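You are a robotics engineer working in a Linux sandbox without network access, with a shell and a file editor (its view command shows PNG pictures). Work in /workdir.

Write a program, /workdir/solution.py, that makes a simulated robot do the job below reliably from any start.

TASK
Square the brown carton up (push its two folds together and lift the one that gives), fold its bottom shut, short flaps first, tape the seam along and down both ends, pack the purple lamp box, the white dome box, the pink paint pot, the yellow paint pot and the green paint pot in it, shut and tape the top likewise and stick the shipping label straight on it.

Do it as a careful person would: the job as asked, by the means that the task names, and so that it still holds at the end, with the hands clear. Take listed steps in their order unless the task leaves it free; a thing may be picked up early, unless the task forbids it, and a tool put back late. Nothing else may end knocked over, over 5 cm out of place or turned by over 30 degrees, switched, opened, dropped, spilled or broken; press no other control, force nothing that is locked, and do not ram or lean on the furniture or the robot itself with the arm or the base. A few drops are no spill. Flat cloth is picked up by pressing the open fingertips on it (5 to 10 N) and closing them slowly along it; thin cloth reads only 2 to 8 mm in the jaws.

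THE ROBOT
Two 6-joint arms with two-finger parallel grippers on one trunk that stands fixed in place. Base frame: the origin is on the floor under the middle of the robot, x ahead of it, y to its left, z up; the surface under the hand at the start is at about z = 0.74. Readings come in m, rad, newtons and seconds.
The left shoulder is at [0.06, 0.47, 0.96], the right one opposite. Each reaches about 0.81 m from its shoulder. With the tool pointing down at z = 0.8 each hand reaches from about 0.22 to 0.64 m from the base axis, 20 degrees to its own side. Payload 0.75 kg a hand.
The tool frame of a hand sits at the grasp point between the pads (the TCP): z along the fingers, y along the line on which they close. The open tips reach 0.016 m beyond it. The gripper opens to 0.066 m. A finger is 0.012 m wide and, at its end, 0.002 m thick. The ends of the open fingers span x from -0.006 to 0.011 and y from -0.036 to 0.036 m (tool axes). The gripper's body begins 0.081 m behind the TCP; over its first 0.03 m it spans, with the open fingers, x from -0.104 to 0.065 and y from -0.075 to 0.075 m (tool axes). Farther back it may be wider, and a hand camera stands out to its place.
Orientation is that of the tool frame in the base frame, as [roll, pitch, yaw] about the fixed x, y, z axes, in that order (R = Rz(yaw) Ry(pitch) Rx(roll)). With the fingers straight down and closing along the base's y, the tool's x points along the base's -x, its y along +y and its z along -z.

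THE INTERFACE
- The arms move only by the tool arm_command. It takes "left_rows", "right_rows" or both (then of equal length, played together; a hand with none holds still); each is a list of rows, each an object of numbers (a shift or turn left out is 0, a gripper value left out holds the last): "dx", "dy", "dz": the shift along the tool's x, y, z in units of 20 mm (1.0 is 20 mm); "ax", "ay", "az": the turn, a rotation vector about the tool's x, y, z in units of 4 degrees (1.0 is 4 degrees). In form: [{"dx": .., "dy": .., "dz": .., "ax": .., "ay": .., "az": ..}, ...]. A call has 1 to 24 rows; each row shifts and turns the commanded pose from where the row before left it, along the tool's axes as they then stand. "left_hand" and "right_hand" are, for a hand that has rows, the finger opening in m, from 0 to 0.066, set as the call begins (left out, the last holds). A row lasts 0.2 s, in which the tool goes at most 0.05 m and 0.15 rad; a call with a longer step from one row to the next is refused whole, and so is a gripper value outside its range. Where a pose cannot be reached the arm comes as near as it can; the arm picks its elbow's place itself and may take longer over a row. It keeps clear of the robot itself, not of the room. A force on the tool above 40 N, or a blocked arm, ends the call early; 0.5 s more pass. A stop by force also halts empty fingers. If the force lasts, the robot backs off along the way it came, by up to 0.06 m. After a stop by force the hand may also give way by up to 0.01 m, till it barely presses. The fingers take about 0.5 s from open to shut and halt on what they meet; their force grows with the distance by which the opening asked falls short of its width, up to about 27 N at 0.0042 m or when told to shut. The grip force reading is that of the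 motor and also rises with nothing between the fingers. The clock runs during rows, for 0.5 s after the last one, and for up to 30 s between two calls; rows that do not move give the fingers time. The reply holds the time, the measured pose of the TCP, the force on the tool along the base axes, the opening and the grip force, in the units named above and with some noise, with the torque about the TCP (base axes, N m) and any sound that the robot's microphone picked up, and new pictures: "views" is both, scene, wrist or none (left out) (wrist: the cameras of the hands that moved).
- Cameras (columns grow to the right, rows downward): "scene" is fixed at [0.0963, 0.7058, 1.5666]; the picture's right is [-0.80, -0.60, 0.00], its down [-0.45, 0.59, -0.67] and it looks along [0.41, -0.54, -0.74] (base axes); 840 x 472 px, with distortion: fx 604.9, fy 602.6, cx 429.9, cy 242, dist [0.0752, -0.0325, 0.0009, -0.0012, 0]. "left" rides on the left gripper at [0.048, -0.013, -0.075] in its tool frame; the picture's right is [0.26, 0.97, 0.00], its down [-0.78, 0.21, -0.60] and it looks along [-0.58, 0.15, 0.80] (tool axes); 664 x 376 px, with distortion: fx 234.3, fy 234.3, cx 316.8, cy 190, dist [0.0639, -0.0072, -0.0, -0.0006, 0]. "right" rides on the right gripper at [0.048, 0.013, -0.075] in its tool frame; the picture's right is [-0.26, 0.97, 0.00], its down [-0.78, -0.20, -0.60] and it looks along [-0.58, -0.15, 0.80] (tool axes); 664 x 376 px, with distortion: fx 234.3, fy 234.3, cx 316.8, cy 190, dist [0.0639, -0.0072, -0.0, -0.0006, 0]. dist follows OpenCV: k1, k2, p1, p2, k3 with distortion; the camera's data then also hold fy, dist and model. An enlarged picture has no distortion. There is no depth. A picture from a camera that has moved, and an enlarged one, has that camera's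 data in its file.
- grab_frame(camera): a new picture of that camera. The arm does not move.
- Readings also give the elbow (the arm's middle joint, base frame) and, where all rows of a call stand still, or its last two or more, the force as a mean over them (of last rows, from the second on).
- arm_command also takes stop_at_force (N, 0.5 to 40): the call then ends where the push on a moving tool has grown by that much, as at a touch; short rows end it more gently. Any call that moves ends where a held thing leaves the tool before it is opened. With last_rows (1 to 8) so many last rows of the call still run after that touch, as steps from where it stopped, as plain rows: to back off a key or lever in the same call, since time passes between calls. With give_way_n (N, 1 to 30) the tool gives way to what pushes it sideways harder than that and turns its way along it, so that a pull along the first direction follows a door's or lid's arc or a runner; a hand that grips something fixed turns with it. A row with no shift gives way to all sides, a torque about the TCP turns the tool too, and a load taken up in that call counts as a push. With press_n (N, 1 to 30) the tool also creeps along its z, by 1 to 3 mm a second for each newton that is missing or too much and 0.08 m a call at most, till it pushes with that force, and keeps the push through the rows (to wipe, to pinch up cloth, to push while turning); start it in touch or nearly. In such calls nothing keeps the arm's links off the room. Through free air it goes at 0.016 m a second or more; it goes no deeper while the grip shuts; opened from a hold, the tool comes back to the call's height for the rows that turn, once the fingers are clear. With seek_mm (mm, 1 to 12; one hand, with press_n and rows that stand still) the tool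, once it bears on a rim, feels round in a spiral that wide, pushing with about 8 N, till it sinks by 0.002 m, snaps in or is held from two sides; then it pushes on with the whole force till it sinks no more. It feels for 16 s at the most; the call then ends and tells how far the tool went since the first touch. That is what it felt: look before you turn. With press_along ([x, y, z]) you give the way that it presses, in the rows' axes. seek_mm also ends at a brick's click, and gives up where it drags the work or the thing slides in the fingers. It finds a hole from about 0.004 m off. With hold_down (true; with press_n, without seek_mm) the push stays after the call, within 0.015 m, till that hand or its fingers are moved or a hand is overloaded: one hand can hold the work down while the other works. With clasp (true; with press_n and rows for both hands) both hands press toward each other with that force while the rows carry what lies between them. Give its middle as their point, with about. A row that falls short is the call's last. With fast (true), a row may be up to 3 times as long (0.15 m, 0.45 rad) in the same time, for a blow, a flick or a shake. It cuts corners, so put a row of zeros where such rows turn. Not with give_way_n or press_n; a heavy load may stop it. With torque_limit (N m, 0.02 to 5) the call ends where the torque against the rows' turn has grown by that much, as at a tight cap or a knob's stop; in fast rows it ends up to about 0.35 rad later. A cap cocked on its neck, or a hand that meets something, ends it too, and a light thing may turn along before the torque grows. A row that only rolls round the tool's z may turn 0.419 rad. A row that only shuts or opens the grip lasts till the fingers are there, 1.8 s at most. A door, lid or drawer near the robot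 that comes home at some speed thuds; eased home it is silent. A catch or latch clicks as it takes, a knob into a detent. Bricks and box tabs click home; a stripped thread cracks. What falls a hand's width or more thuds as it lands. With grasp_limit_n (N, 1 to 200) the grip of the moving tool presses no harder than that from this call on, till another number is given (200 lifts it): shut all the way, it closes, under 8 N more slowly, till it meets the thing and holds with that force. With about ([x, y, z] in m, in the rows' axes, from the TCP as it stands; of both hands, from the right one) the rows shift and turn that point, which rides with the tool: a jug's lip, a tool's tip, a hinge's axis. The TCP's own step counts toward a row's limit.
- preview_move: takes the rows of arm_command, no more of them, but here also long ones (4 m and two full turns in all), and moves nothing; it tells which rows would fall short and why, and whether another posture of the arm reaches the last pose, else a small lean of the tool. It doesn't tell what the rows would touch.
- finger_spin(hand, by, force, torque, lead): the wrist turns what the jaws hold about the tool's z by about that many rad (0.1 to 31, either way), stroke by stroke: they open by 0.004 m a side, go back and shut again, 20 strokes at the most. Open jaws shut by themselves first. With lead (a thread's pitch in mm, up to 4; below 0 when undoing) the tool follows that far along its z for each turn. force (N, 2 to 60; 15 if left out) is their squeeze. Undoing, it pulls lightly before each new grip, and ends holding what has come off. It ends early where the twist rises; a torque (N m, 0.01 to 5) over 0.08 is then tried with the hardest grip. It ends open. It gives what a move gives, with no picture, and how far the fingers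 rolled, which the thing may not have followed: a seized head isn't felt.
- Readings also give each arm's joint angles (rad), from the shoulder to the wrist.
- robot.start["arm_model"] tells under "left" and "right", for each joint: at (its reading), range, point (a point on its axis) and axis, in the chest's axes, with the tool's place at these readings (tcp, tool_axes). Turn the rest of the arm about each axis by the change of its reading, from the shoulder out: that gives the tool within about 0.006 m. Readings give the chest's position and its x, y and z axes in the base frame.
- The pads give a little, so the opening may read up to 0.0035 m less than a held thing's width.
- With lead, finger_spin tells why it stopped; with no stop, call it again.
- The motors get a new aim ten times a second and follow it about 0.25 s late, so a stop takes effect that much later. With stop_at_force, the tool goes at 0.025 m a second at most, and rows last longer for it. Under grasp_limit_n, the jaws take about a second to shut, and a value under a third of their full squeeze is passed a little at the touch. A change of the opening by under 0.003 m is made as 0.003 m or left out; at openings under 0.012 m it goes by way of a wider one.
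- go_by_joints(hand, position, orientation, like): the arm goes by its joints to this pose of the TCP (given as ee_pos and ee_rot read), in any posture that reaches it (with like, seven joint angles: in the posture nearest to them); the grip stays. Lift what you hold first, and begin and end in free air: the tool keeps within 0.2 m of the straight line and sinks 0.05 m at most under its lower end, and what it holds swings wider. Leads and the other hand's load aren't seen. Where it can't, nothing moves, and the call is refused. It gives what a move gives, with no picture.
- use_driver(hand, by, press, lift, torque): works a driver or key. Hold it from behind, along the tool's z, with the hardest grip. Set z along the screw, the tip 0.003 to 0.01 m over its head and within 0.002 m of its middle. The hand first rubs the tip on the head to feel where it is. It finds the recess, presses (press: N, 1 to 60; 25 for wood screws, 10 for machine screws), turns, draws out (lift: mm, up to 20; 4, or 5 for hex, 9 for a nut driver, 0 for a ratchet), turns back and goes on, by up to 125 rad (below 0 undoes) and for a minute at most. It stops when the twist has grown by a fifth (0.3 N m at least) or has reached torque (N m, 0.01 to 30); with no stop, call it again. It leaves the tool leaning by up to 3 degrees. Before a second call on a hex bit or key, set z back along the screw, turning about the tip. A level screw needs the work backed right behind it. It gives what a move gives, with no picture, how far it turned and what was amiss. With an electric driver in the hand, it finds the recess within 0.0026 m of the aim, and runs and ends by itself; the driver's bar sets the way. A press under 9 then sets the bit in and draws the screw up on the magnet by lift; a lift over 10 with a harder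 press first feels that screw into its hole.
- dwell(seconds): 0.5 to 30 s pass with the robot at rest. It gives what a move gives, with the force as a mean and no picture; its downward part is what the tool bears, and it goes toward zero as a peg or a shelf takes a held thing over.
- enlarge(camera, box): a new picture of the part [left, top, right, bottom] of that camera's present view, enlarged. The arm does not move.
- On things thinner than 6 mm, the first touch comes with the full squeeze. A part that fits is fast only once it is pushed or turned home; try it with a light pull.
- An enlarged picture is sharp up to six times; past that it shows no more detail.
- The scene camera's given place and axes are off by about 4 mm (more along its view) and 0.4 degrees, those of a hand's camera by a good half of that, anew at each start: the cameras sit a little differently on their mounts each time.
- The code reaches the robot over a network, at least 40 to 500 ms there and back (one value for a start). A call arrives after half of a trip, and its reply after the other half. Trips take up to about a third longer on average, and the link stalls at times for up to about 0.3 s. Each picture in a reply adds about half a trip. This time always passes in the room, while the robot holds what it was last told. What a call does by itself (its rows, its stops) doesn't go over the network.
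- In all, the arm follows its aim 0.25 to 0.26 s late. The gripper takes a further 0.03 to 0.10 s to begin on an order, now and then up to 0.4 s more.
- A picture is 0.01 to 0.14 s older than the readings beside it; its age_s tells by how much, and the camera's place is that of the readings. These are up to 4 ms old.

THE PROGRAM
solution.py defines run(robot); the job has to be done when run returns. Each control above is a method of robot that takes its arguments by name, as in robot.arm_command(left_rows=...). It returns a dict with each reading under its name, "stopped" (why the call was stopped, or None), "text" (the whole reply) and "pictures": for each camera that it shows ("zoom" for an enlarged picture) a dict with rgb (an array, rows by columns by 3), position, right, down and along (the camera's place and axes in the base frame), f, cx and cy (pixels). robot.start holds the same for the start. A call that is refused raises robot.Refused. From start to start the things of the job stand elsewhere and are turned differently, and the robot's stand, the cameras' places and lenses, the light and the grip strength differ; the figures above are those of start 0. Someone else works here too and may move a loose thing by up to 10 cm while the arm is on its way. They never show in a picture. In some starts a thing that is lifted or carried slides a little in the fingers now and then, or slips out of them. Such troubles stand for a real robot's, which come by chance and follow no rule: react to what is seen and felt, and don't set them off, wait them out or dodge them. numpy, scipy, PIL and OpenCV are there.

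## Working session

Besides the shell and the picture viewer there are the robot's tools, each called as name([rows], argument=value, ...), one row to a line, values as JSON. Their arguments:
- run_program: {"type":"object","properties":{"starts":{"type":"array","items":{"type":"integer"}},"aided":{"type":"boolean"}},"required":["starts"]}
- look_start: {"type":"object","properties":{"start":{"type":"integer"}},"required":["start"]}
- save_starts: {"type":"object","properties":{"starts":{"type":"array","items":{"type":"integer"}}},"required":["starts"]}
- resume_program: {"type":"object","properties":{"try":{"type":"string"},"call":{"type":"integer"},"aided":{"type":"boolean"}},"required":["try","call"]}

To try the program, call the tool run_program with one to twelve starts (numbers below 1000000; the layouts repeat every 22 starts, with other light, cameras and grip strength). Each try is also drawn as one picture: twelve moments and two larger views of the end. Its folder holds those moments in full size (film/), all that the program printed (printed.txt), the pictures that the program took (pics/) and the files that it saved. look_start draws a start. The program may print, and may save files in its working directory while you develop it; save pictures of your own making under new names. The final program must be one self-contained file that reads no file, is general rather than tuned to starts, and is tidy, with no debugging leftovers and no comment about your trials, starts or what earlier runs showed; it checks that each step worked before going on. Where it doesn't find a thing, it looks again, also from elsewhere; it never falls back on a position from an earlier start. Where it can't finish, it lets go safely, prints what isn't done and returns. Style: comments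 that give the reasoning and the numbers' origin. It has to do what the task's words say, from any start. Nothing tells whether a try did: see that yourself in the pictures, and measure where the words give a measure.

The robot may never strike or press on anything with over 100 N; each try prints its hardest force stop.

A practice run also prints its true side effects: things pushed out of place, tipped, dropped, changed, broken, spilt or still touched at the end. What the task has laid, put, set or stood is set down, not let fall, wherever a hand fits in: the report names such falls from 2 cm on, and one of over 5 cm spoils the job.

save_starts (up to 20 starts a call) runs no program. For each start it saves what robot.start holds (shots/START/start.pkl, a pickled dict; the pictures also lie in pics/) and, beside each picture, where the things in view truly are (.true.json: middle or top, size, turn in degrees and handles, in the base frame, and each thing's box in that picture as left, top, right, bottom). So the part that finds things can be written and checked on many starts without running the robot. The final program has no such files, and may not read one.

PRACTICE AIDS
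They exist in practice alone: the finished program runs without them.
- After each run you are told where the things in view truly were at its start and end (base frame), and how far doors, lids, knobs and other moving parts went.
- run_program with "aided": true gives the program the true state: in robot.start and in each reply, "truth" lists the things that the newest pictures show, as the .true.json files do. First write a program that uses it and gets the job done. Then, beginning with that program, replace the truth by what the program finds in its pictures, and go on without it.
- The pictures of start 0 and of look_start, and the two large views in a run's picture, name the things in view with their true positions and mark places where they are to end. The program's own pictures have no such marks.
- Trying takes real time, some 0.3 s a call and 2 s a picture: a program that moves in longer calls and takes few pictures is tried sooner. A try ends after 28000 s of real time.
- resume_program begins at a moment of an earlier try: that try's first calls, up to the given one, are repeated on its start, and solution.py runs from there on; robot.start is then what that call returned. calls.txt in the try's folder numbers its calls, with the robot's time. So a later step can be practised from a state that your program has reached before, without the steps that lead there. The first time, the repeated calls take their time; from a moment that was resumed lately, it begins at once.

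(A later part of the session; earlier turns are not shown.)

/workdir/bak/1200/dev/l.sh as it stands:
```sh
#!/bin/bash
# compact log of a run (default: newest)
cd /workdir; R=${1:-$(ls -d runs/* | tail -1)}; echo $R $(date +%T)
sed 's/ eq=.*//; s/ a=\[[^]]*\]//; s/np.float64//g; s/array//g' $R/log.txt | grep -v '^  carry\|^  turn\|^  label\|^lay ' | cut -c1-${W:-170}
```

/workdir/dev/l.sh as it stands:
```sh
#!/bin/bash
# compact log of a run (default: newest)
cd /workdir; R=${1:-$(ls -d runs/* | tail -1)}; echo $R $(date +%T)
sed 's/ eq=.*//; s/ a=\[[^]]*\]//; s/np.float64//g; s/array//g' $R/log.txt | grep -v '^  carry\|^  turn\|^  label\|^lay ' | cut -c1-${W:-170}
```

resume_program(try="077_start14", call=403, aided=true)

```text
start 14: the program ran to its end; ended at 1231 s after 107 calls; force stops 0; side effects: none; picture: runs/080_start14/film.png
truly, at the start (base frame, m): brown carton middle [0.461, -0.016, 0.742], turned -74.0 degrees; purple lamp box middle [0.374, -0.372, 0.756], turned 80.0 degrees; brown carton inside top [0.419, -0.029, 0.828], turned -74.0 degrees; white dome box middle [0.411, -0.52, 0.76], turned -127.0 degrees; pink paint pot middle [0.545, 0.371, 0.76], turned 33.0 degrees; yellow paint pot middle [0.477, 0.191, 0.76], turned -132.0 degrees; green paint pot middle [0.487, 0.466, 0.76], turned 47.0 degrees; shipping label middle [0.595, 0.208, 0.815], turned -90.0 degrees; brown carton left bottom flap middle [0.365, -0.007, 0.749], turned to 0.0 degrees (shut 90.0, open 0.0); brown carton left wall middle [0.451, 0.018, 0.749], turned to 2.0 degrees (shut 90.0, open 0.0); brown carton front bottom flap middle [0.371, -0.042, 0.742], turned to 0.0 degrees (shut 90.0, open 0.0); brown carton back bottom flap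 middle [0.419, -0.205, 0.752], turned to 0.0 degrees (shut 90.0, open 0.0); brown carton left top flap middle [0.538, 0.043, 0.749], turned to 0.0 degrees (shut 90.0, open 0.0); brown carton front top flap middle [0.551, 0.01, 0.742], turned to 0.0 degrees (shut 90.0, open 0.0); label feeder middle [0.621, 0.208, 0.777], turned -90.0 degrees; brown carton back wall middle [0.509, -0.179, 0.752], turned to 178.0 degrees (shut 90.0, open 0.0)
truly, at the end (base frame, m): brown carton middle [0.465, 0.072, 0.792], turned -41.0 degrees; white dome box middle [0.437, 0.059, 0.765], turned -131.0 degrees; shipping label middle [0.595, 0.208, 0.815], turned -90.0 degrees; red tape gun middle [0.638, -0.39, 0.769], turned -2.0 degrees; brown carton right wall middle [0.502, -0.076, 0.792], turned to 87.7 degrees (shut 90.0, open 0.0); brown carton right top flap middle [0.469, -0.049, 0.835], turned to 95.3 degrees (shut 90.0, open 0.0); brown carton back wall middle [0.356, -0.064, 0.792], turned to 92.3 degrees (shut 90.0, open 0.0); brown carton back top flap middle [0.378, -0.038, 0.87], turned to 51.4 degrees (shut 90.0, open 0.0); brown carton front top flap middle [0.442, 0.045, 0.869], turned to 53.4 degrees (shut 90.0, open 0.0); brown carton back bottom flap middle [0.384, -0.031, 0.742], turned to 90.0 degrees (shut 90.0, open 0.0); brown carton left top flap middle [0.352, 0.057, 0.835], turned to 95.8 degrees (shut 90.0, open 0.0)
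truly, parts that move: brown carton left bottom flap turns from 90 (shut) to 0 (open) degrees: 0 at the start, 0 to 0 on the way, 0 at the end; brown carton left wall turns from 90 (shut) to 0 (open) degrees: 2 at the start, 2 to 2 on the way, 2 at the end; brown carton front bottom flap turns from 90 (shut) to 0 (open) degrees: 0 at the start, 0 to 0 on the way, 0 at the end; brown carton back bottom flap turns from 90 (shut) to 0 (open) degrees: 0 at the start, 0 to 90 on the way, 90 at the end; brown carton left top flap turns from 90 (shut) to 0 (open) degrees: 0 at the start, 0 to 95.8 on the way, 95.8 at the end; brown carton front top flap turns from 90 (shut) to 0 (open) degrees: 0 at the start, 0 to 53.4 on the way, 53.4 at the end; brown carton back wall turns from 90 (shut) to 0 (open) degrees: 178 at the start, 92.3 to 178 on the way, 92.3 at the end; brown carton back top flap turns from 90 (shut) to 0 (open) degrees: 51.4 at the start, 51.4 to 51.4 on the way, 51.4 at the end
```

```bash
cd /workdir; dev/l.sh | sed 's/ h=\[.*model/ model/' | head -60
```

```text
runs/080_start14 13:08:51
gun -6 1.0529355797234767 [ 0.1342  0.8139  1.2773 -0.0486  0.9167 -2.8338]
   SAW gun 406 [-2.9  3.3  0. ] err (([0.6, 0.9, 0. ]), (0.4))
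hub 0.6537182 [-0.001 -0.001  0.   ]
   DROOP gripped n=411/411 t=1016.5 -0.2 yaw 15.7 c=[-2.  3. -1.] model=[ 0.   5.5 -0. ]
see gun 1.52 2 0.0 0.0
   DROOP seen n=413/413 t=1019.5 3.2 yaw 11.2 c=[-0.  1. -3.] model=[0. 2. 0.]
see gun 0.99 1 0.0 -0.0015
   DROOP seen n=420/420 t=1038.0 3.7 yaw 11.0 c=[-3. -1. -4.] model=[ 0.  1. -0.]
see gun 1.1 6 0.004 0.0
   DROOP seen n=427/427 t=1056.6 6.3 yaw 11.1 c=[ 5.  1. -6.] model=[0. 6. 0.]
   DROOP down n=429/429 t=1060.6 5.9 yaw 10.9 c=[ 6.  1. -5.] model=[0. 6. 0.]
gun -6 1.065538004347534 [ 0.1342  0.8139  1.2773 -0.0486  0.9167 -2.8338]
   SAW gun 433 [0.7 2.1 0. ] err (([0.2, 0.6, 0. ]), (0.4))
hub 0.6537182 [-0.0005 -0.001   0.    ]
   DROOP gripped n=437/437 t=1071.9 -0.1 yaw 16.0 c=[-1.  4.  1.] model=[0. 6. 0.]
see gun 1.25 6 -0.002 0.003
   DROOP seen n=439/439 t=1074.9 4.6 yaw 11.4 c=[ 0.  2. -2.] model=[0. 6. 0.]
see gun 1.62 3 0.008 0.0
   DROOP seen n=446/446 t=1093.6 4.3 yaw 10.4 c=[ 6. -1. -4.] model=[0. 3. 0.]
see gun 0.83 28 0.002 0.0015
   DROOP seen n=453/453 t=1112.1 24.2 yaw 11.8 c=[  5.   1. -16.] model=[-0. 28. -0.]
   DROOP down n=455/455 t=1116.8 28.0 yaw 12.2 c=[  4.   2. -18.] model=[-0. 28. -0.]
gun -6 1.0444766349458292 [ 0.1342  0.8139  1.2773 -0.0486  0.9167 -2.8338]
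   SAW gun 459 [3.1 3.7 0. ] err (([0.6, 1.2, 0. ]), (0.1))
hub 0.6537182 [-0.0005 -0.001   0.    ]
   DROOP gripped n=463/463 t=1128.1 -0.0 yaw 16.1 c=[-2.  4. -0.] model=[-0. 28. -0.]
see gun 1.18 7 0.0 0.0015
   DROOP seen n=465/465 t=1131.0 7.6 yaw 10.9 c=[ 0.  1. -5.] model=[0. 7. 0.]
see gun 0.86 12 -0.004 -0.0015
   DROOP seen n=472/472 t=1149.6 9.7 yaw 10.7 c=[-2. -1. -7.] model=[-0. 12.  0.]
see gun 1.11 10 0.0 0.0
   DROOP seen n=478/478 t=1165.8 10.9 yaw 10.7 c=[ 1.  1. -7.] model=[ 0. 10.  0.]
   DROOP down n=480/480 t=1169.8 9.8 yaw 10.5 c=[ 1.  1. -5.] model=[ 0. 10.  0.]
gun -6 1.0654144526448384 [ 0.1342  0.8139  1.2773 -0.0486  0.9167 -2.8338]
   SAW gun 484 [-1.7  0.1  0. ] err (([-0.1,  0.6,  0. ]), (0.3))
hub 0.6537182 [-0.0005  0.      0.    ]
   DROOP gripped n=490/490 t=1182.9 -0.5 yaw 15.5 c=[0. 4. 1.] model=[ 0. 10.  0.]
see gun 1.21 2 0.002 0.0015
   DROOP seen n=492/492 t=1186.0 3.3 yaw 11.0 c=[ 2.  1. -2.] model=[0. 2. 0.]
see gun 0.95 3 0.002 -0.0015
   DROOP seen n=499/499 t=1204.5 3.9 yaw 10.7 c=[-1. -2. -4.] model=[0. 3. 0.]
see gun 1.21 2 0.002 0.0015
   DROOP seen n=506/506 t=1223.2 3.6 yaw 11.1 c=[ 2.  2. -2.] model=[0. 2. 0.]
   DROOP down n=508/508 t=1227.2 1.9 yaw 10.5 c=[ 2.  1. -1.] model=[0. 2. 0.]
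```

```bash
cd /workdir && ls && wc -l src/*.py dev/*.py
```

```text
bak
dev
pics
runs
shots
solution.py
src
st
start0
v
   268 src/a_core.py
   228 src/b_rig.py
   129 src/c_carton.py
   148 src/d_calib.py
   220 src/e_plan.py
   199 src/f_see.py
   271 src/g_cell.py
   123 src/h_carry.py
   217 src/i_square.py
   172 src/j_turn.py
    75 src/k_flaps.py
   173 src/l_tape.py
    71 src/m_label.py
    60 src/p_job.py
    57 dev/an1.py
    46 dev/an2.py
    12 dev/an3.py
    20 dev/an4.py
    14 dev/dry.py
   200 dev/dv.py
    49 dev/e_flaps.py
    25 dev/e_gun.py
    32 dev/e_stand.py
     4 dev/ed.py
     6 dev/full.py
    17 dev/give.py
    29 dev/lay.py
    68 dev/lib0.py
    17 dev/mklay.py
    12 dev/mont.py
    94 dev/mot.py
     8 dev/see.py
    10 dev/see2.py
    45 dev/sim.py
    83 dev/station.py
    27 dev/station2.py
    17 dev/sv.py
     9 dev/t1.py
    14 dev/t_all.py
    22 dev/t_fr.py
    26 dev/t_gun.py
    18 dev/t_gun2.py
    21 dev/t_pack.py
    33 dev/t_see.py
    17 dev/t_sil.py
    13 dev/t_sq.py
    13 dev/t_ws.py
  3432 total
```

```bash
cd /workdir && cat src/a_core.py src/b_rig.py
```

```text
import numpy as np
import cv2
from scipy.ndimage import gaussian_filter, map_coordinates
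from scipy.optimize import least_squares
from scipy.spatial.distance import cdist
from scipy.spatial.transform import Rotation

X, Y, Z = np.eye(3)
TABLE = 0.74                      # height of the table top, from the job's description
HANDS = ("left", "right")
OTHER = {"left": "right", "right": "left"}


class Trouble(Exception):
    """A step did not work."""


class NoWay(Trouble):
    """The robot refused a way that was planned for it."""


# ---------------------------------------------------------------- geometry

def vec(*v):
    return np.array(v, float)


def unit(v):
    v = np.asarray(v, float)
    return v / np.linalg.norm(v)


def turn(axis, degrees):
    x, y, z = unit(axis)
    K, a = np.array([[0, -z, y], [z, 0, -x], [-y, x, 0]]), np.radians(degrees)[..., None, None]
    return np.eye(3) + np.sin(a) * K + (1 - np.cos(a)) * K @ K


def apply(R, v):
    return (R @ np.asarray(v, float)[..., None])[..., 0]


def grid(*ranges):
    """All combinations of the values, one flat array to each range."""
    return [values.ravel() for values in np.meshgrid(*ranges, indexing="ij")]


def rotvec(R):
    return Rotation.from_matrix(R).as_rotvec()


def from_rotvec(v):
    return Rotation.from_rotvec(v).as_matrix()


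def rot_about(i, j, a):
    """The turn of axis i toward axis j by a (rad), for one angle or an array of them."""
    R = np.zeros(np.shape(a) + (3, 3))
    R[..., 3 - i - j, 3 - i - j] = 1
    R[..., i, i] = R[..., j, j] = np.cos(a)
    R[..., j, i] = np.sin(a)
    R[..., i, j] = -R[..., j, i]
    return R


def rot_z(a):
    return rot_about(0, 1, a)


def rot_y(a):
    return rot_about(2, 0, a)


def axes_zy(z, y):
    """Tool axes with the fingers along z, closing as nearly along y as that allows."""
    z = unit(z)
    y = unit(np.asarray(y, float) - z * np.dot(y, z))
    return np.c_[np.cross(y, z), y, z]


def axes_zx(z, x):
    z = unit(z)
    x = unit(np.asarray(x, float) - z * np.dot(x, z))
    return np.c_[x, np.cross(z, x), z]


class Pose:
    """A rigid frame, or an array of them. pose * other chains frames; pose(points) maps points out of it."""

    def __init__(self, p=(0, 0, 0), R=None):
        self.p = np.array(p, float)
        self.R = np.eye(3) if R is None else np.array(R, float)
        if self.p.shape != self.R.shape[:-1]:
            shape = np.broadcast_shapes(self.p.shape, self.R.shape[:-1])
            self.p, self.R = np.broadcast_to(self.p, shape), np.broadcast_to(self.R, shape + (3,))

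    def __mul__(self, other):
        return Pose(self(other.p), self.R @ other.R)

    def __call__(self, points):
        return apply(self.R, points) + self.p

    def __getitem__(self, index):
        return Pose(self.p[index], self.R[index])

    def inv(self):
        back = np.swapaxes(self.R, -1, -2)
        return Pose(-apply(back, self.p), back)

    def shifted(self, d):
        return Pose(self.p + np.asarray(d, float), self.R)

    def turned(self, axis, degrees, about=None):
        Q = turn(axis, degrees)
        c = self.p if about is None else np.asarray(about, float)
        return Pose(c + apply(Q, self.p - c), Q @ self.R)

    def toward(self, other, t):
        return Pose(self.p + (other.p - self.p) * t,
                    self.R @ from_rotvec(rotvec(self.R.T @ other.R) * t))

    def gap(self, other):
        """Distance (m) and angle (degrees) to another pose."""
        return (np.linalg.norm(other.p - self.p),
                np.degrees(np.linalg.norm(rotvec(self.R.T @ other.R))))


def stack(poses):
    """Poses, or arrays of them, side by side along a new last index."""
    return Pose(np.stack(np.broadcast_arrays(*[pose.p for pose in poses]), -2),
                np.stack(np.broadcast_arrays(*[pose.R for pose in poses]), -3))


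# -------------------------------------------------------------- kinematics
# Link lengths and joint ranges are those of robot.start["arm_model"] with all joints at zero.
# The third of its seven joints is fixed, so six are kept here.

READ_SHOULDER = {"left": vec(0.06, 0.47, 0.96), "right": vec(0.06, -0.47, 0.96)}
SHOULDER = dict(READ_SHOULDER)            # where the shoulders truly are, once the arms are calibrated
SENSE = {"left": -1, "right": 1}          # the left arm's waist and rolls count the other way
UPPER_ARM, FOREARM, WRIST_TO_TCP = vec(0.0595, 0, 0.3), 0.3, 0.1998
JOINT_MIN = vec(-3.054, -1.815, 0.035, -3.054, -1.833, -3.054)
JOINT_MAX = vec(3.054, 1.222, 3.107, 3.054, 2.199, 3.054)


def links(hand, q):
    """Origins and axes of upper arm, forearm, wrist and tool, for one set of angles or many."""
    s, q = SENSE[hand], np.asarray(q, float)
    upper = rot_z(s * q[..., 0]) @ rot_y(q[..., 1])
    elbow = SHOULDER[hand] + upper @ UPPER_ARM
    fore = upper @ rot_y(q[..., 2])
    wrist = elbow + fore[..., 2] * FOREARM
    rolled = fore @ rot_z(s * q[..., 3])
    R = rolled @ rot_y(q[..., 4]) @ rot_z(s * q[..., 5])
    origins = np.stack([SHOULDER[hand] + 0 * elbow, elbow, wrist, wrist + R[..., 2] * WRIST_TO_TCP], -2)
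    return origins, np.stack([upper, fore, rolled, R], -3)


def chain(hand, q):
    """The tool's pose, the joints' axes and a point on each."""
    s, (origins, (upper, fore, rolled, R)) = SENSE[hand], links(hand, q)
    axes = np.array([s * Z, upper[:, 1], upper[:, 1], s * fore[:, 2], rolled[:, 1], s * R[:, 2]])
    return Pose(origins[3], R), axes, origins[[0, 0, 1, 2, 2, 2]]


def forward(hand, q):
    origins, axes = links(hand, q)
    return Pose(origins[..., 3, :], axes[..., 3, :, :])


def as_read(hand, q):
    """The tool's pose as the robot reckons it from these readings."""
    return forward(hand, q).shifted(READ_SHOULDER[hand] - SHOULDER[hand])


def inverse(hand, p, R):
    """The two elbow-up joint sets (wrist bent one way or the other) for poses; NaN if too far."""
    s = SENSE[hand]
    w = p - R[..., 2] * WRIST_TO_TCP - SHOULDER[hand]
    upper, kink = np.linalg.norm(UPPER_ARM), np.arctan2(UPPER_ARM[0], UPPER_ARM[2])
    c = ((w * w).sum(-1) - upper ** 2 - FOREARM ** 2) / (2 * upper * FOREARM)
    bend, waist = np.arccos(np.where(np.abs(c) <= 1, c, np.nan)), np.arctan2(w[..., 1], w[..., 0])
    lean = (np.arctan2(np.hypot(w[..., 0], w[..., 1]), w[..., 2])
            - np.arctan2(FOREARM * np.sin(bend), upper + FOREARM * np.cos(bend)))
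    M = np.swapaxes(rot_z(waist) @ rot_y(lean + bend), -1, -2) @ R
    return np.array([np.stack([s * waist, lean - kink, bend + kink, s * np.arctan2(k * M[..., 1, 2], k * M[..., 0, 2]),
                               k * np.arccos(np.clip(M[..., 2, 2], -1, 1)),
                               s * np.arctan2(k * M[..., 2, 1], -k * M[..., 2, 0])], -1) for k in (1, -1)])


def postures(hand, pose):
    return [q for q in inverse(hand, pose.p, pose.R) if np.isfinite(q).all()]


def nearest_posture(hand, pose, q):
    found = postures(hand, pose)
    return min(found, key=lambda other: np.abs(other - q).sum()) if found else None


def force_torque(hand, q, force, point):
    """The torque on each joint of a force that acts at a point given in the tool's frame."""
    pose, axes, points = chain(hand, q)
    return (axes * np.cross(pose(point) - points, force)).sum(1)


def gravity_torque(hand, q):
    """Weight's torque on each joint, with rough link masses for an arm of this size."""
    pose, axes, points = chain(hand, q)
    shoulder, elbow, wrist = points[1], points[2], points[3]
    masses = ((1, 0.79, shoulder + (elbow - shoulder) * 0.68), (2, 0.73, elbow + (wrist - elbow) * 0.62),
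              (4, 0.67, wrist + pose.R[:, 2] * 0.082))
    torque = np.zeros(6)
    for last, mass, at in masses:
        arm = np.cross(at - points[:last + 1], -9.81 * mass * Z)
        torque[:last + 1] += (axes[:last + 1] * arm).sum(1)
    return torque


# ----------------------------------------------------------------- cameras

class View:
    """A picture with the place and lens of its camera."""

    def __init__(self, picture):
        self.rgb = np.asarray(picture["rgb"])
        self.given = Pose(picture["position"], Rotation.from_matrix(
            np.c_[picture["right"], picture["down"], picture["along"]]).as_matrix())
        self.pose = self.given
        self.focal = vec(picture["f"], picture.get("fy", picture["f"]))
        self.centre = vec(picture["cx"], picture["cy"])
        self.dist = np.array(picture.get("dist", np.zeros(5)), float)
        self.size = vec(self.rgb.shape[1], self.rgb.shape[0])

    def project(self, points, pose=None):
        """Pixels of points; those behind the camera or far outside its field land off the picture."""
        pose = pose or self.pose
        v = (np.atleast_2d(points) - pose.p) @ pose.R
        depth = np.maximum(v[:, 2], 1e-6)
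        x, y = np.clip(v[:, 0] / depth, -2, 2), np.clip(v[:, 1] / depth, -2, 2)
        k1, k2, p1, p2, k3 = self.dist
        r2 = np.minimum(x * x + y * y, 4.0)
        g = 1 + r2 * (k1 + r2 * (k2 + r2 * k3))
        uv = np.c_[x * g + 2 * p1 * x * y + p2 * (r2 + 2 * x * x),
                   y * g + p1 * (r2 + 2 * y * y) + 2 * p2 * x * y] * self.focal + self.centre
        uv[v[:, 2] < 0.005] = -1000
        return uv

    def rays(self, pixels):
        K = np.array([[self.focal[0], 0, self.centre[0]], [0, self.focal[1], self.centre[1]], [0, 0, 1]])
        flat = cv2.undistortPoints(np.asarray(pixels, float).reshape(-1, 1, 2), K, self.dist).reshape(-1, 2)
        d = np.c_[flat, np.ones(len(flat))] @ self.pose.R.T
        return d / np.linalg.norm(d, axis=1, keepdims=True)

    def at_height(self, pixels, z):
        d = self.rays(pixels)
        return self.pose.p + d * ((z - self.pose.p[2]) / d[:, 2])[:, None]

    def inside(self, uv, border=0):
        return ((uv >= border) & (uv <= self.size - 1 - border)).all(-1)

    def sample(self, image, uv):
        return map_coordinates(image, [uv[..., 1], uv[..., 0]], order=1, cval=np.nan)

    def plan(self, image, z, x_range, y_range, cell):
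        """The image laid out on the level plane z: rows run along x, columns along y."""
        xs, ys = np.arange(*x_range, cell), np.arange(*y_range, cell)
        uv = self.project(np.stack(grid(xs, ys, [z]), -1)).reshape(len(xs), len(ys), 2).astype(np.float32)
        return cv2.remap(image, uv[..., 0], uv[..., 1], cv2.INTER_LINEAR), self.inside(uv)


# ------------------------------------------------------------------ motion

# A moving joint trails its aim by its friction, and sags under its load; both were measured from
# the readings of slow moves (degrees, and degrees per N m of weight's torque).
FRICTION = np.radians(vec(0.20, 0.65, 0.35, 0.20, 0.27, 0.20))
FRICTION_BY_LOAD = np.radians(vec(0, 0.075, 0.03, 0, 0, 0))
SAG = np.radians(vec(0, 0.21, 0.07, 0.3, 0.3, 0))
GIVE = np.radians(vec(0.3, 0.21, 0.09, 0.3, 0.3, 4.5))       # how far a joint yields to 1 N m from outside
OPEN = 0.066
TIP = vec(0.0045, 0, 0.016)       # midway between the fingertips, in the tool's frame
DOWN = axes_zy(-Z, Y)


class Arm:
    """One arm. Poses and joint angles here are the true ones: the readings plus `offset`."""

    def __init__(self, hand):
        self.hand = hand
        self.offset = np.zeros(6)     # true joint angles less their readings
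        self.mount = Pose()           # the hand camera's true place, in its given frame
        self.q = None                 # joint angles last aimed at
        self.drive = np.zeros(6)      # which way each joint was last driven, from -1 to 1
        self.trim = np.zeros(6)       # further lead, learnt from the readings while settling
        self.sent = None              # the pose that the robot holds as its command
        self.width = OPEN
        self.unload()

    def unload(self):
        self.carried = None           # the name of what it carries
        self.load = []                # the boxes of that, in the tool's frame
        self.weight = (0.0, TIP)      # its weight (N), and where that acts

    @property
    def aim(self):
        return forward(self.hand, self.q)

    def slack(self, q):
        """How far (rad) the joints are from their stops; a straight elbow counts as a stop."""
        read = q - self.offset
        return min(np.min(read - JOINT_MIN), np.min(JOINT_MAX - read), read[2] - 0.25)

    def bend(self, q):
        return q[4] - self.offset[4]

    def solve(self, pose, near=None):
        q = nearest_posture(self.hand, pose, self.q if near is None else near)
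        if q is None or self.slack(q) < 0.02:
            raise Trouble(f"the {self.hand} hand cannot reach {np.round(pose.p, 3)}")
        return q

    def pressing(self, q, force, point=TIP):
        """The angles to aim at so that, held at q by what it touches, the tool exerts this force."""
        return q + GIVE * force_torque(self.hand, q, force, point)

    def command(self, q):
        """The pose to command so that the arm comes to the joint angles q."""
        # A joint's lead swings over within a tenth of a degree of travel the other way.
        self.drive = np.clip(self.drive + (q - self.q) / np.radians(0.1), -1, 1)
        self.q = q
        own, carried = gravity_torque(self.hand, q), force_torque(self.hand, q, -Z * self.weight[0], self.weight[1])
        lead = self.drive * (FRICTION + FRICTION_BY_LOAD * np.abs(own + carried)) - SAG * own - GIVE * carried + self.trim
        read = np.clip(q - self.offset + lead, JOINT_MIN + 0.005, JOINT_MAX - 0.005)
        read[2] = max(read[2], 0.21)
        return as_read(self.hand, read)

    def row(self, q):
        """The row of arm_command that leads on to q (its units are 20 mm and 4 degrees)."""
        target = self.command(q)
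        # A swing of the lead can overrun a row's limit (50 mm, 8.6 degrees); the next row makes it up.
        excess = max(np.array(self.sent.gap(target)) / (0.049, 8.4))
        if excess > 1:
            target = self.sent.toward(target, 1 / excess)
        step, self.sent = self.sent.inv() * target, target
        values = np.r_[step.p / 0.02, np.degrees(rotvec(step.R)) / 4]
        return dict(zip(("dx", "dy", "dz", "ax", "ay", "az"), map(float, values)))


class Rig:
    """Both arms and the cameras, with the errors of their readings taken out."""

    def __init__(self, robot):
        self.robot = robot
        self.arms = {hand: Arm(hand) for hand in HANDS}
        self.left, self.right = self.arms["left"], self.arms["right"]
        self.scene = View(robot.start["pictures"]["scene"])
        self.scene_fix = Pose()       # the scene camera's true place, in its given frame
        self.reply = robot.start
        self.heard = ""               # the sounds since this was last emptied
        for arm in self.arms.values():
            arm.q = self.joints(arm.hand)
            arm.width = self.reply[arm.hand + "_width"]

    def call(self, name, **arguments):
        reply = getattr(self.robot, name)(**arguments)
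        if "left_ee_pos" in reply:
            self.reply = reply
        self.heard += "".join(line for line in reply.get("text", "").splitlines() if line.startswith("heard"))
        return reply

    def read_joints(self, hand):
        return np.array(self.reply[hand + "_joint angles"], float)[[0, 1, 3, 4, 5, 6]]

    def joints(self, hand):
        return self.read_joints(hand) + self.arms[hand].offset

    def at(self, hand):
        """Where the tool truly is."""
        return forward(hand, self.joints(hand))

    def opening(self, hand):
        return self.reply[hand + "_width"]

    def jump(self, hand, q):
        """Go by joints. This also makes the robot's command known exactly, which rows never do."""
        arm = self.arms[hand]
        before, target = arm.q, arm.command(q)
        try:
            reply = self.call("go_by_joints", hand=hand, position=target.p.tolist(), like=np.insert(q - arm.offset, 2, 0.0).tolist(),
                              orientation=Rotation.from_matrix(target.R).as_euler("xyz").tolist())
        except self.robot.Refused as refusal:
            arm.q = before
            raise NoWay(f"the {hand} arm would not go by its joints ({refusal})") from None
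        arm.sent = target
        return reply

    def play(self, tracks, widths=None, **arguments):
        """Run lists of joint angles, one entry to a row of 0.2 s, for one hand or both."""
        for hand, track in tracks.items():
            arm = self.arms[hand]
            arguments[hand + "_rows"] = [arm.row(q) for q in track]
            if widths and widths.get(hand) is not None:
                arm.width = arguments[hand + "_hand"] = float(widths[hand])
        reply = self.call("arm_command", **arguments)
        if reply["stopped"] or "out of reach" in reply["text"]:
            self.after_stop(tracks, reply)
        return reply

    def after_stop(self, hands, reply):
        for hand in hands:
            arm = self.arms[hand]
            arm.q, arm.trim = self.joints(hand), np.zeros(6)
            self.jump(hand, arm.q)
        raise Trouble(f"a move was stopped ({reply['stopped'] or 'out of reach'})")

    def travel(self, hand, way, **options):
        """Go through postures by the joints. Rows cannot pass a straight wrist, so go_by_joints does that part."""
        arm = self.arms[hand]
        for q in way:
            if arm.bend(arm.q) * arm.bend(q) > 0:
                self.move(**{hand: q}, **options)
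            else:
                self.jump(hand, q)

    def move(self, left=None, right=None, speed=0.15, spin=35, hold=0, widths=None, by_joints=False, **options):
        """Take the hands through poses, in step with each other, easing in and out.

        speed is in m/s and spin in degrees/s. Between poses the tool goes straight, or with
        by_joints the joints do; then joint angles may be given in place of poses."""
        ways = {hand: way if isinstance(way, list) else [way]
                for hand, way in zip(HANDS, (left, right)) if way is not None}
        legs = max([len(way) for way in ways.values()], default=1)
        for hand in widths or {}:
            ways.setdefault(hand, [self.arms[hand].q])
        fine = {hand: self.trace(hand, way + way[-1:] * (legs - len(way)), by_joints) for hand, way in ways.items()}
        # The time for each fine step is set by whichever hand, or joint, needs longest for it.
        steps = np.full(len(next(iter(fine.values()))) - 1, 1e-6)
        for hand, track in fine.items():
            poses = [forward(hand, q) for q in track]
            gaps = np.array([a.gap(b) for a, b in zip(poses, poses[1:])])
            swing = np.degrees(np.abs(np.diff(track, axis=0)).max(1))
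            steps = np.max([steps, gaps[:, 0] / speed, gaps[:, 1] / spin, swing / (1.5 * spin)], axis=0)
        clock = np.r_[0, np.cumsum(steps)]
        # An abrupt start or stop makes the soft joints overshoot, and a load slip. The arms stop after each call.
        ramp = 1 + int(max(self.arms[hand].weight[0] for hand in ways))
        calls = int(np.ceil(clock[-1] / 0.2 / (22 - ramp)))
        rising = np.arange(1, np.ceil(clock[-1] / 0.2 / calls) + ramp + 1) / (ramp + 1)
        pace = np.minimum(1, np.minimum(rising, rising[::-1]))
        for k in range(calls):
            last = k == calls - 1
            times = (k + np.r_[np.cumsum(pace) / pace.sum(), np.ones(hold * last)]) / calls * clock[-1]
            reply = self.play({hand: np.array([np.interp(times, clock, joint) for joint in track.T]).T for hand, track in fine.items()},
                              widths, **(options if last else {}))
        return reply

    def trace(self, hand, way, by_joints, pieces=16):
        """Joint angles in fine steps along a way, from the present aim on."""
        arm = self.arms[hand]
        track = [arm.q]
        for goal in way:
            begin = track[-1]
            shares = np.arange(1, pieces + 1) / pieces
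            if by_joints or not isinstance(goal, Pose):
                end = arm.solve(goal, begin) if isinstance(goal, Pose) else goal
                track += [begin + (end - begin) * t for t in shares]
                continue
            for t in shares:
                track.append(arm.solve(forward(hand, begin).toward(goal, t), track[-1]))
                if np.abs(track[-1] - track[-2]).max() > 1.2:
                    raise Trouble(f"the {hand} wrist would have to flip on its way")
        return np.array(track)

    def grip(self, hand, width, **options):
        self.play({hand: [self.arms[hand].q] * 3}, {hand: width}, **options)
        return self.opening(hand)

    def look(self, camera, around=None):
        """A new picture; with points `around`, the scene camera's is enlarged to just hold them."""
        if around is None:
            return self.view(camera, self.call("grab_frame", camera=camera)["pictures"][camera])
        uv = self.scene.project(around, self.scene.given * self.scene_fix)
        box = np.r_[np.maximum(uv.min(0), 0), np.minimum(uv.max(0), self.scene.size - 1)]
        return self.view(camera, self.call("enlarge", camera=camera, box=[int(v) for v in box])["pictures"]["zoom"])

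    def view(self, camera, picture):
        """A picture just taken, with the true place of its camera and the arms as they stand in it."""
        view = View(picture)
        view.camera, view.read = camera, {hand: self.read_joints(hand) for hand in HANDS}
        view.opening = {hand: self.opening(hand) for hand in HANDS}
        if camera != "scene":
            view.given = as_read(camera, view.read[camera]).inv() * view.given
        self.place(view)
        return view

    def place(self, view):
        arm = self.arms.get(view.camera)
        view.pose = forward(arm.hand, view.read[arm.hand] + arm.offset) * view.given * arm.mount if arm else view.given * self.scene_fix
```

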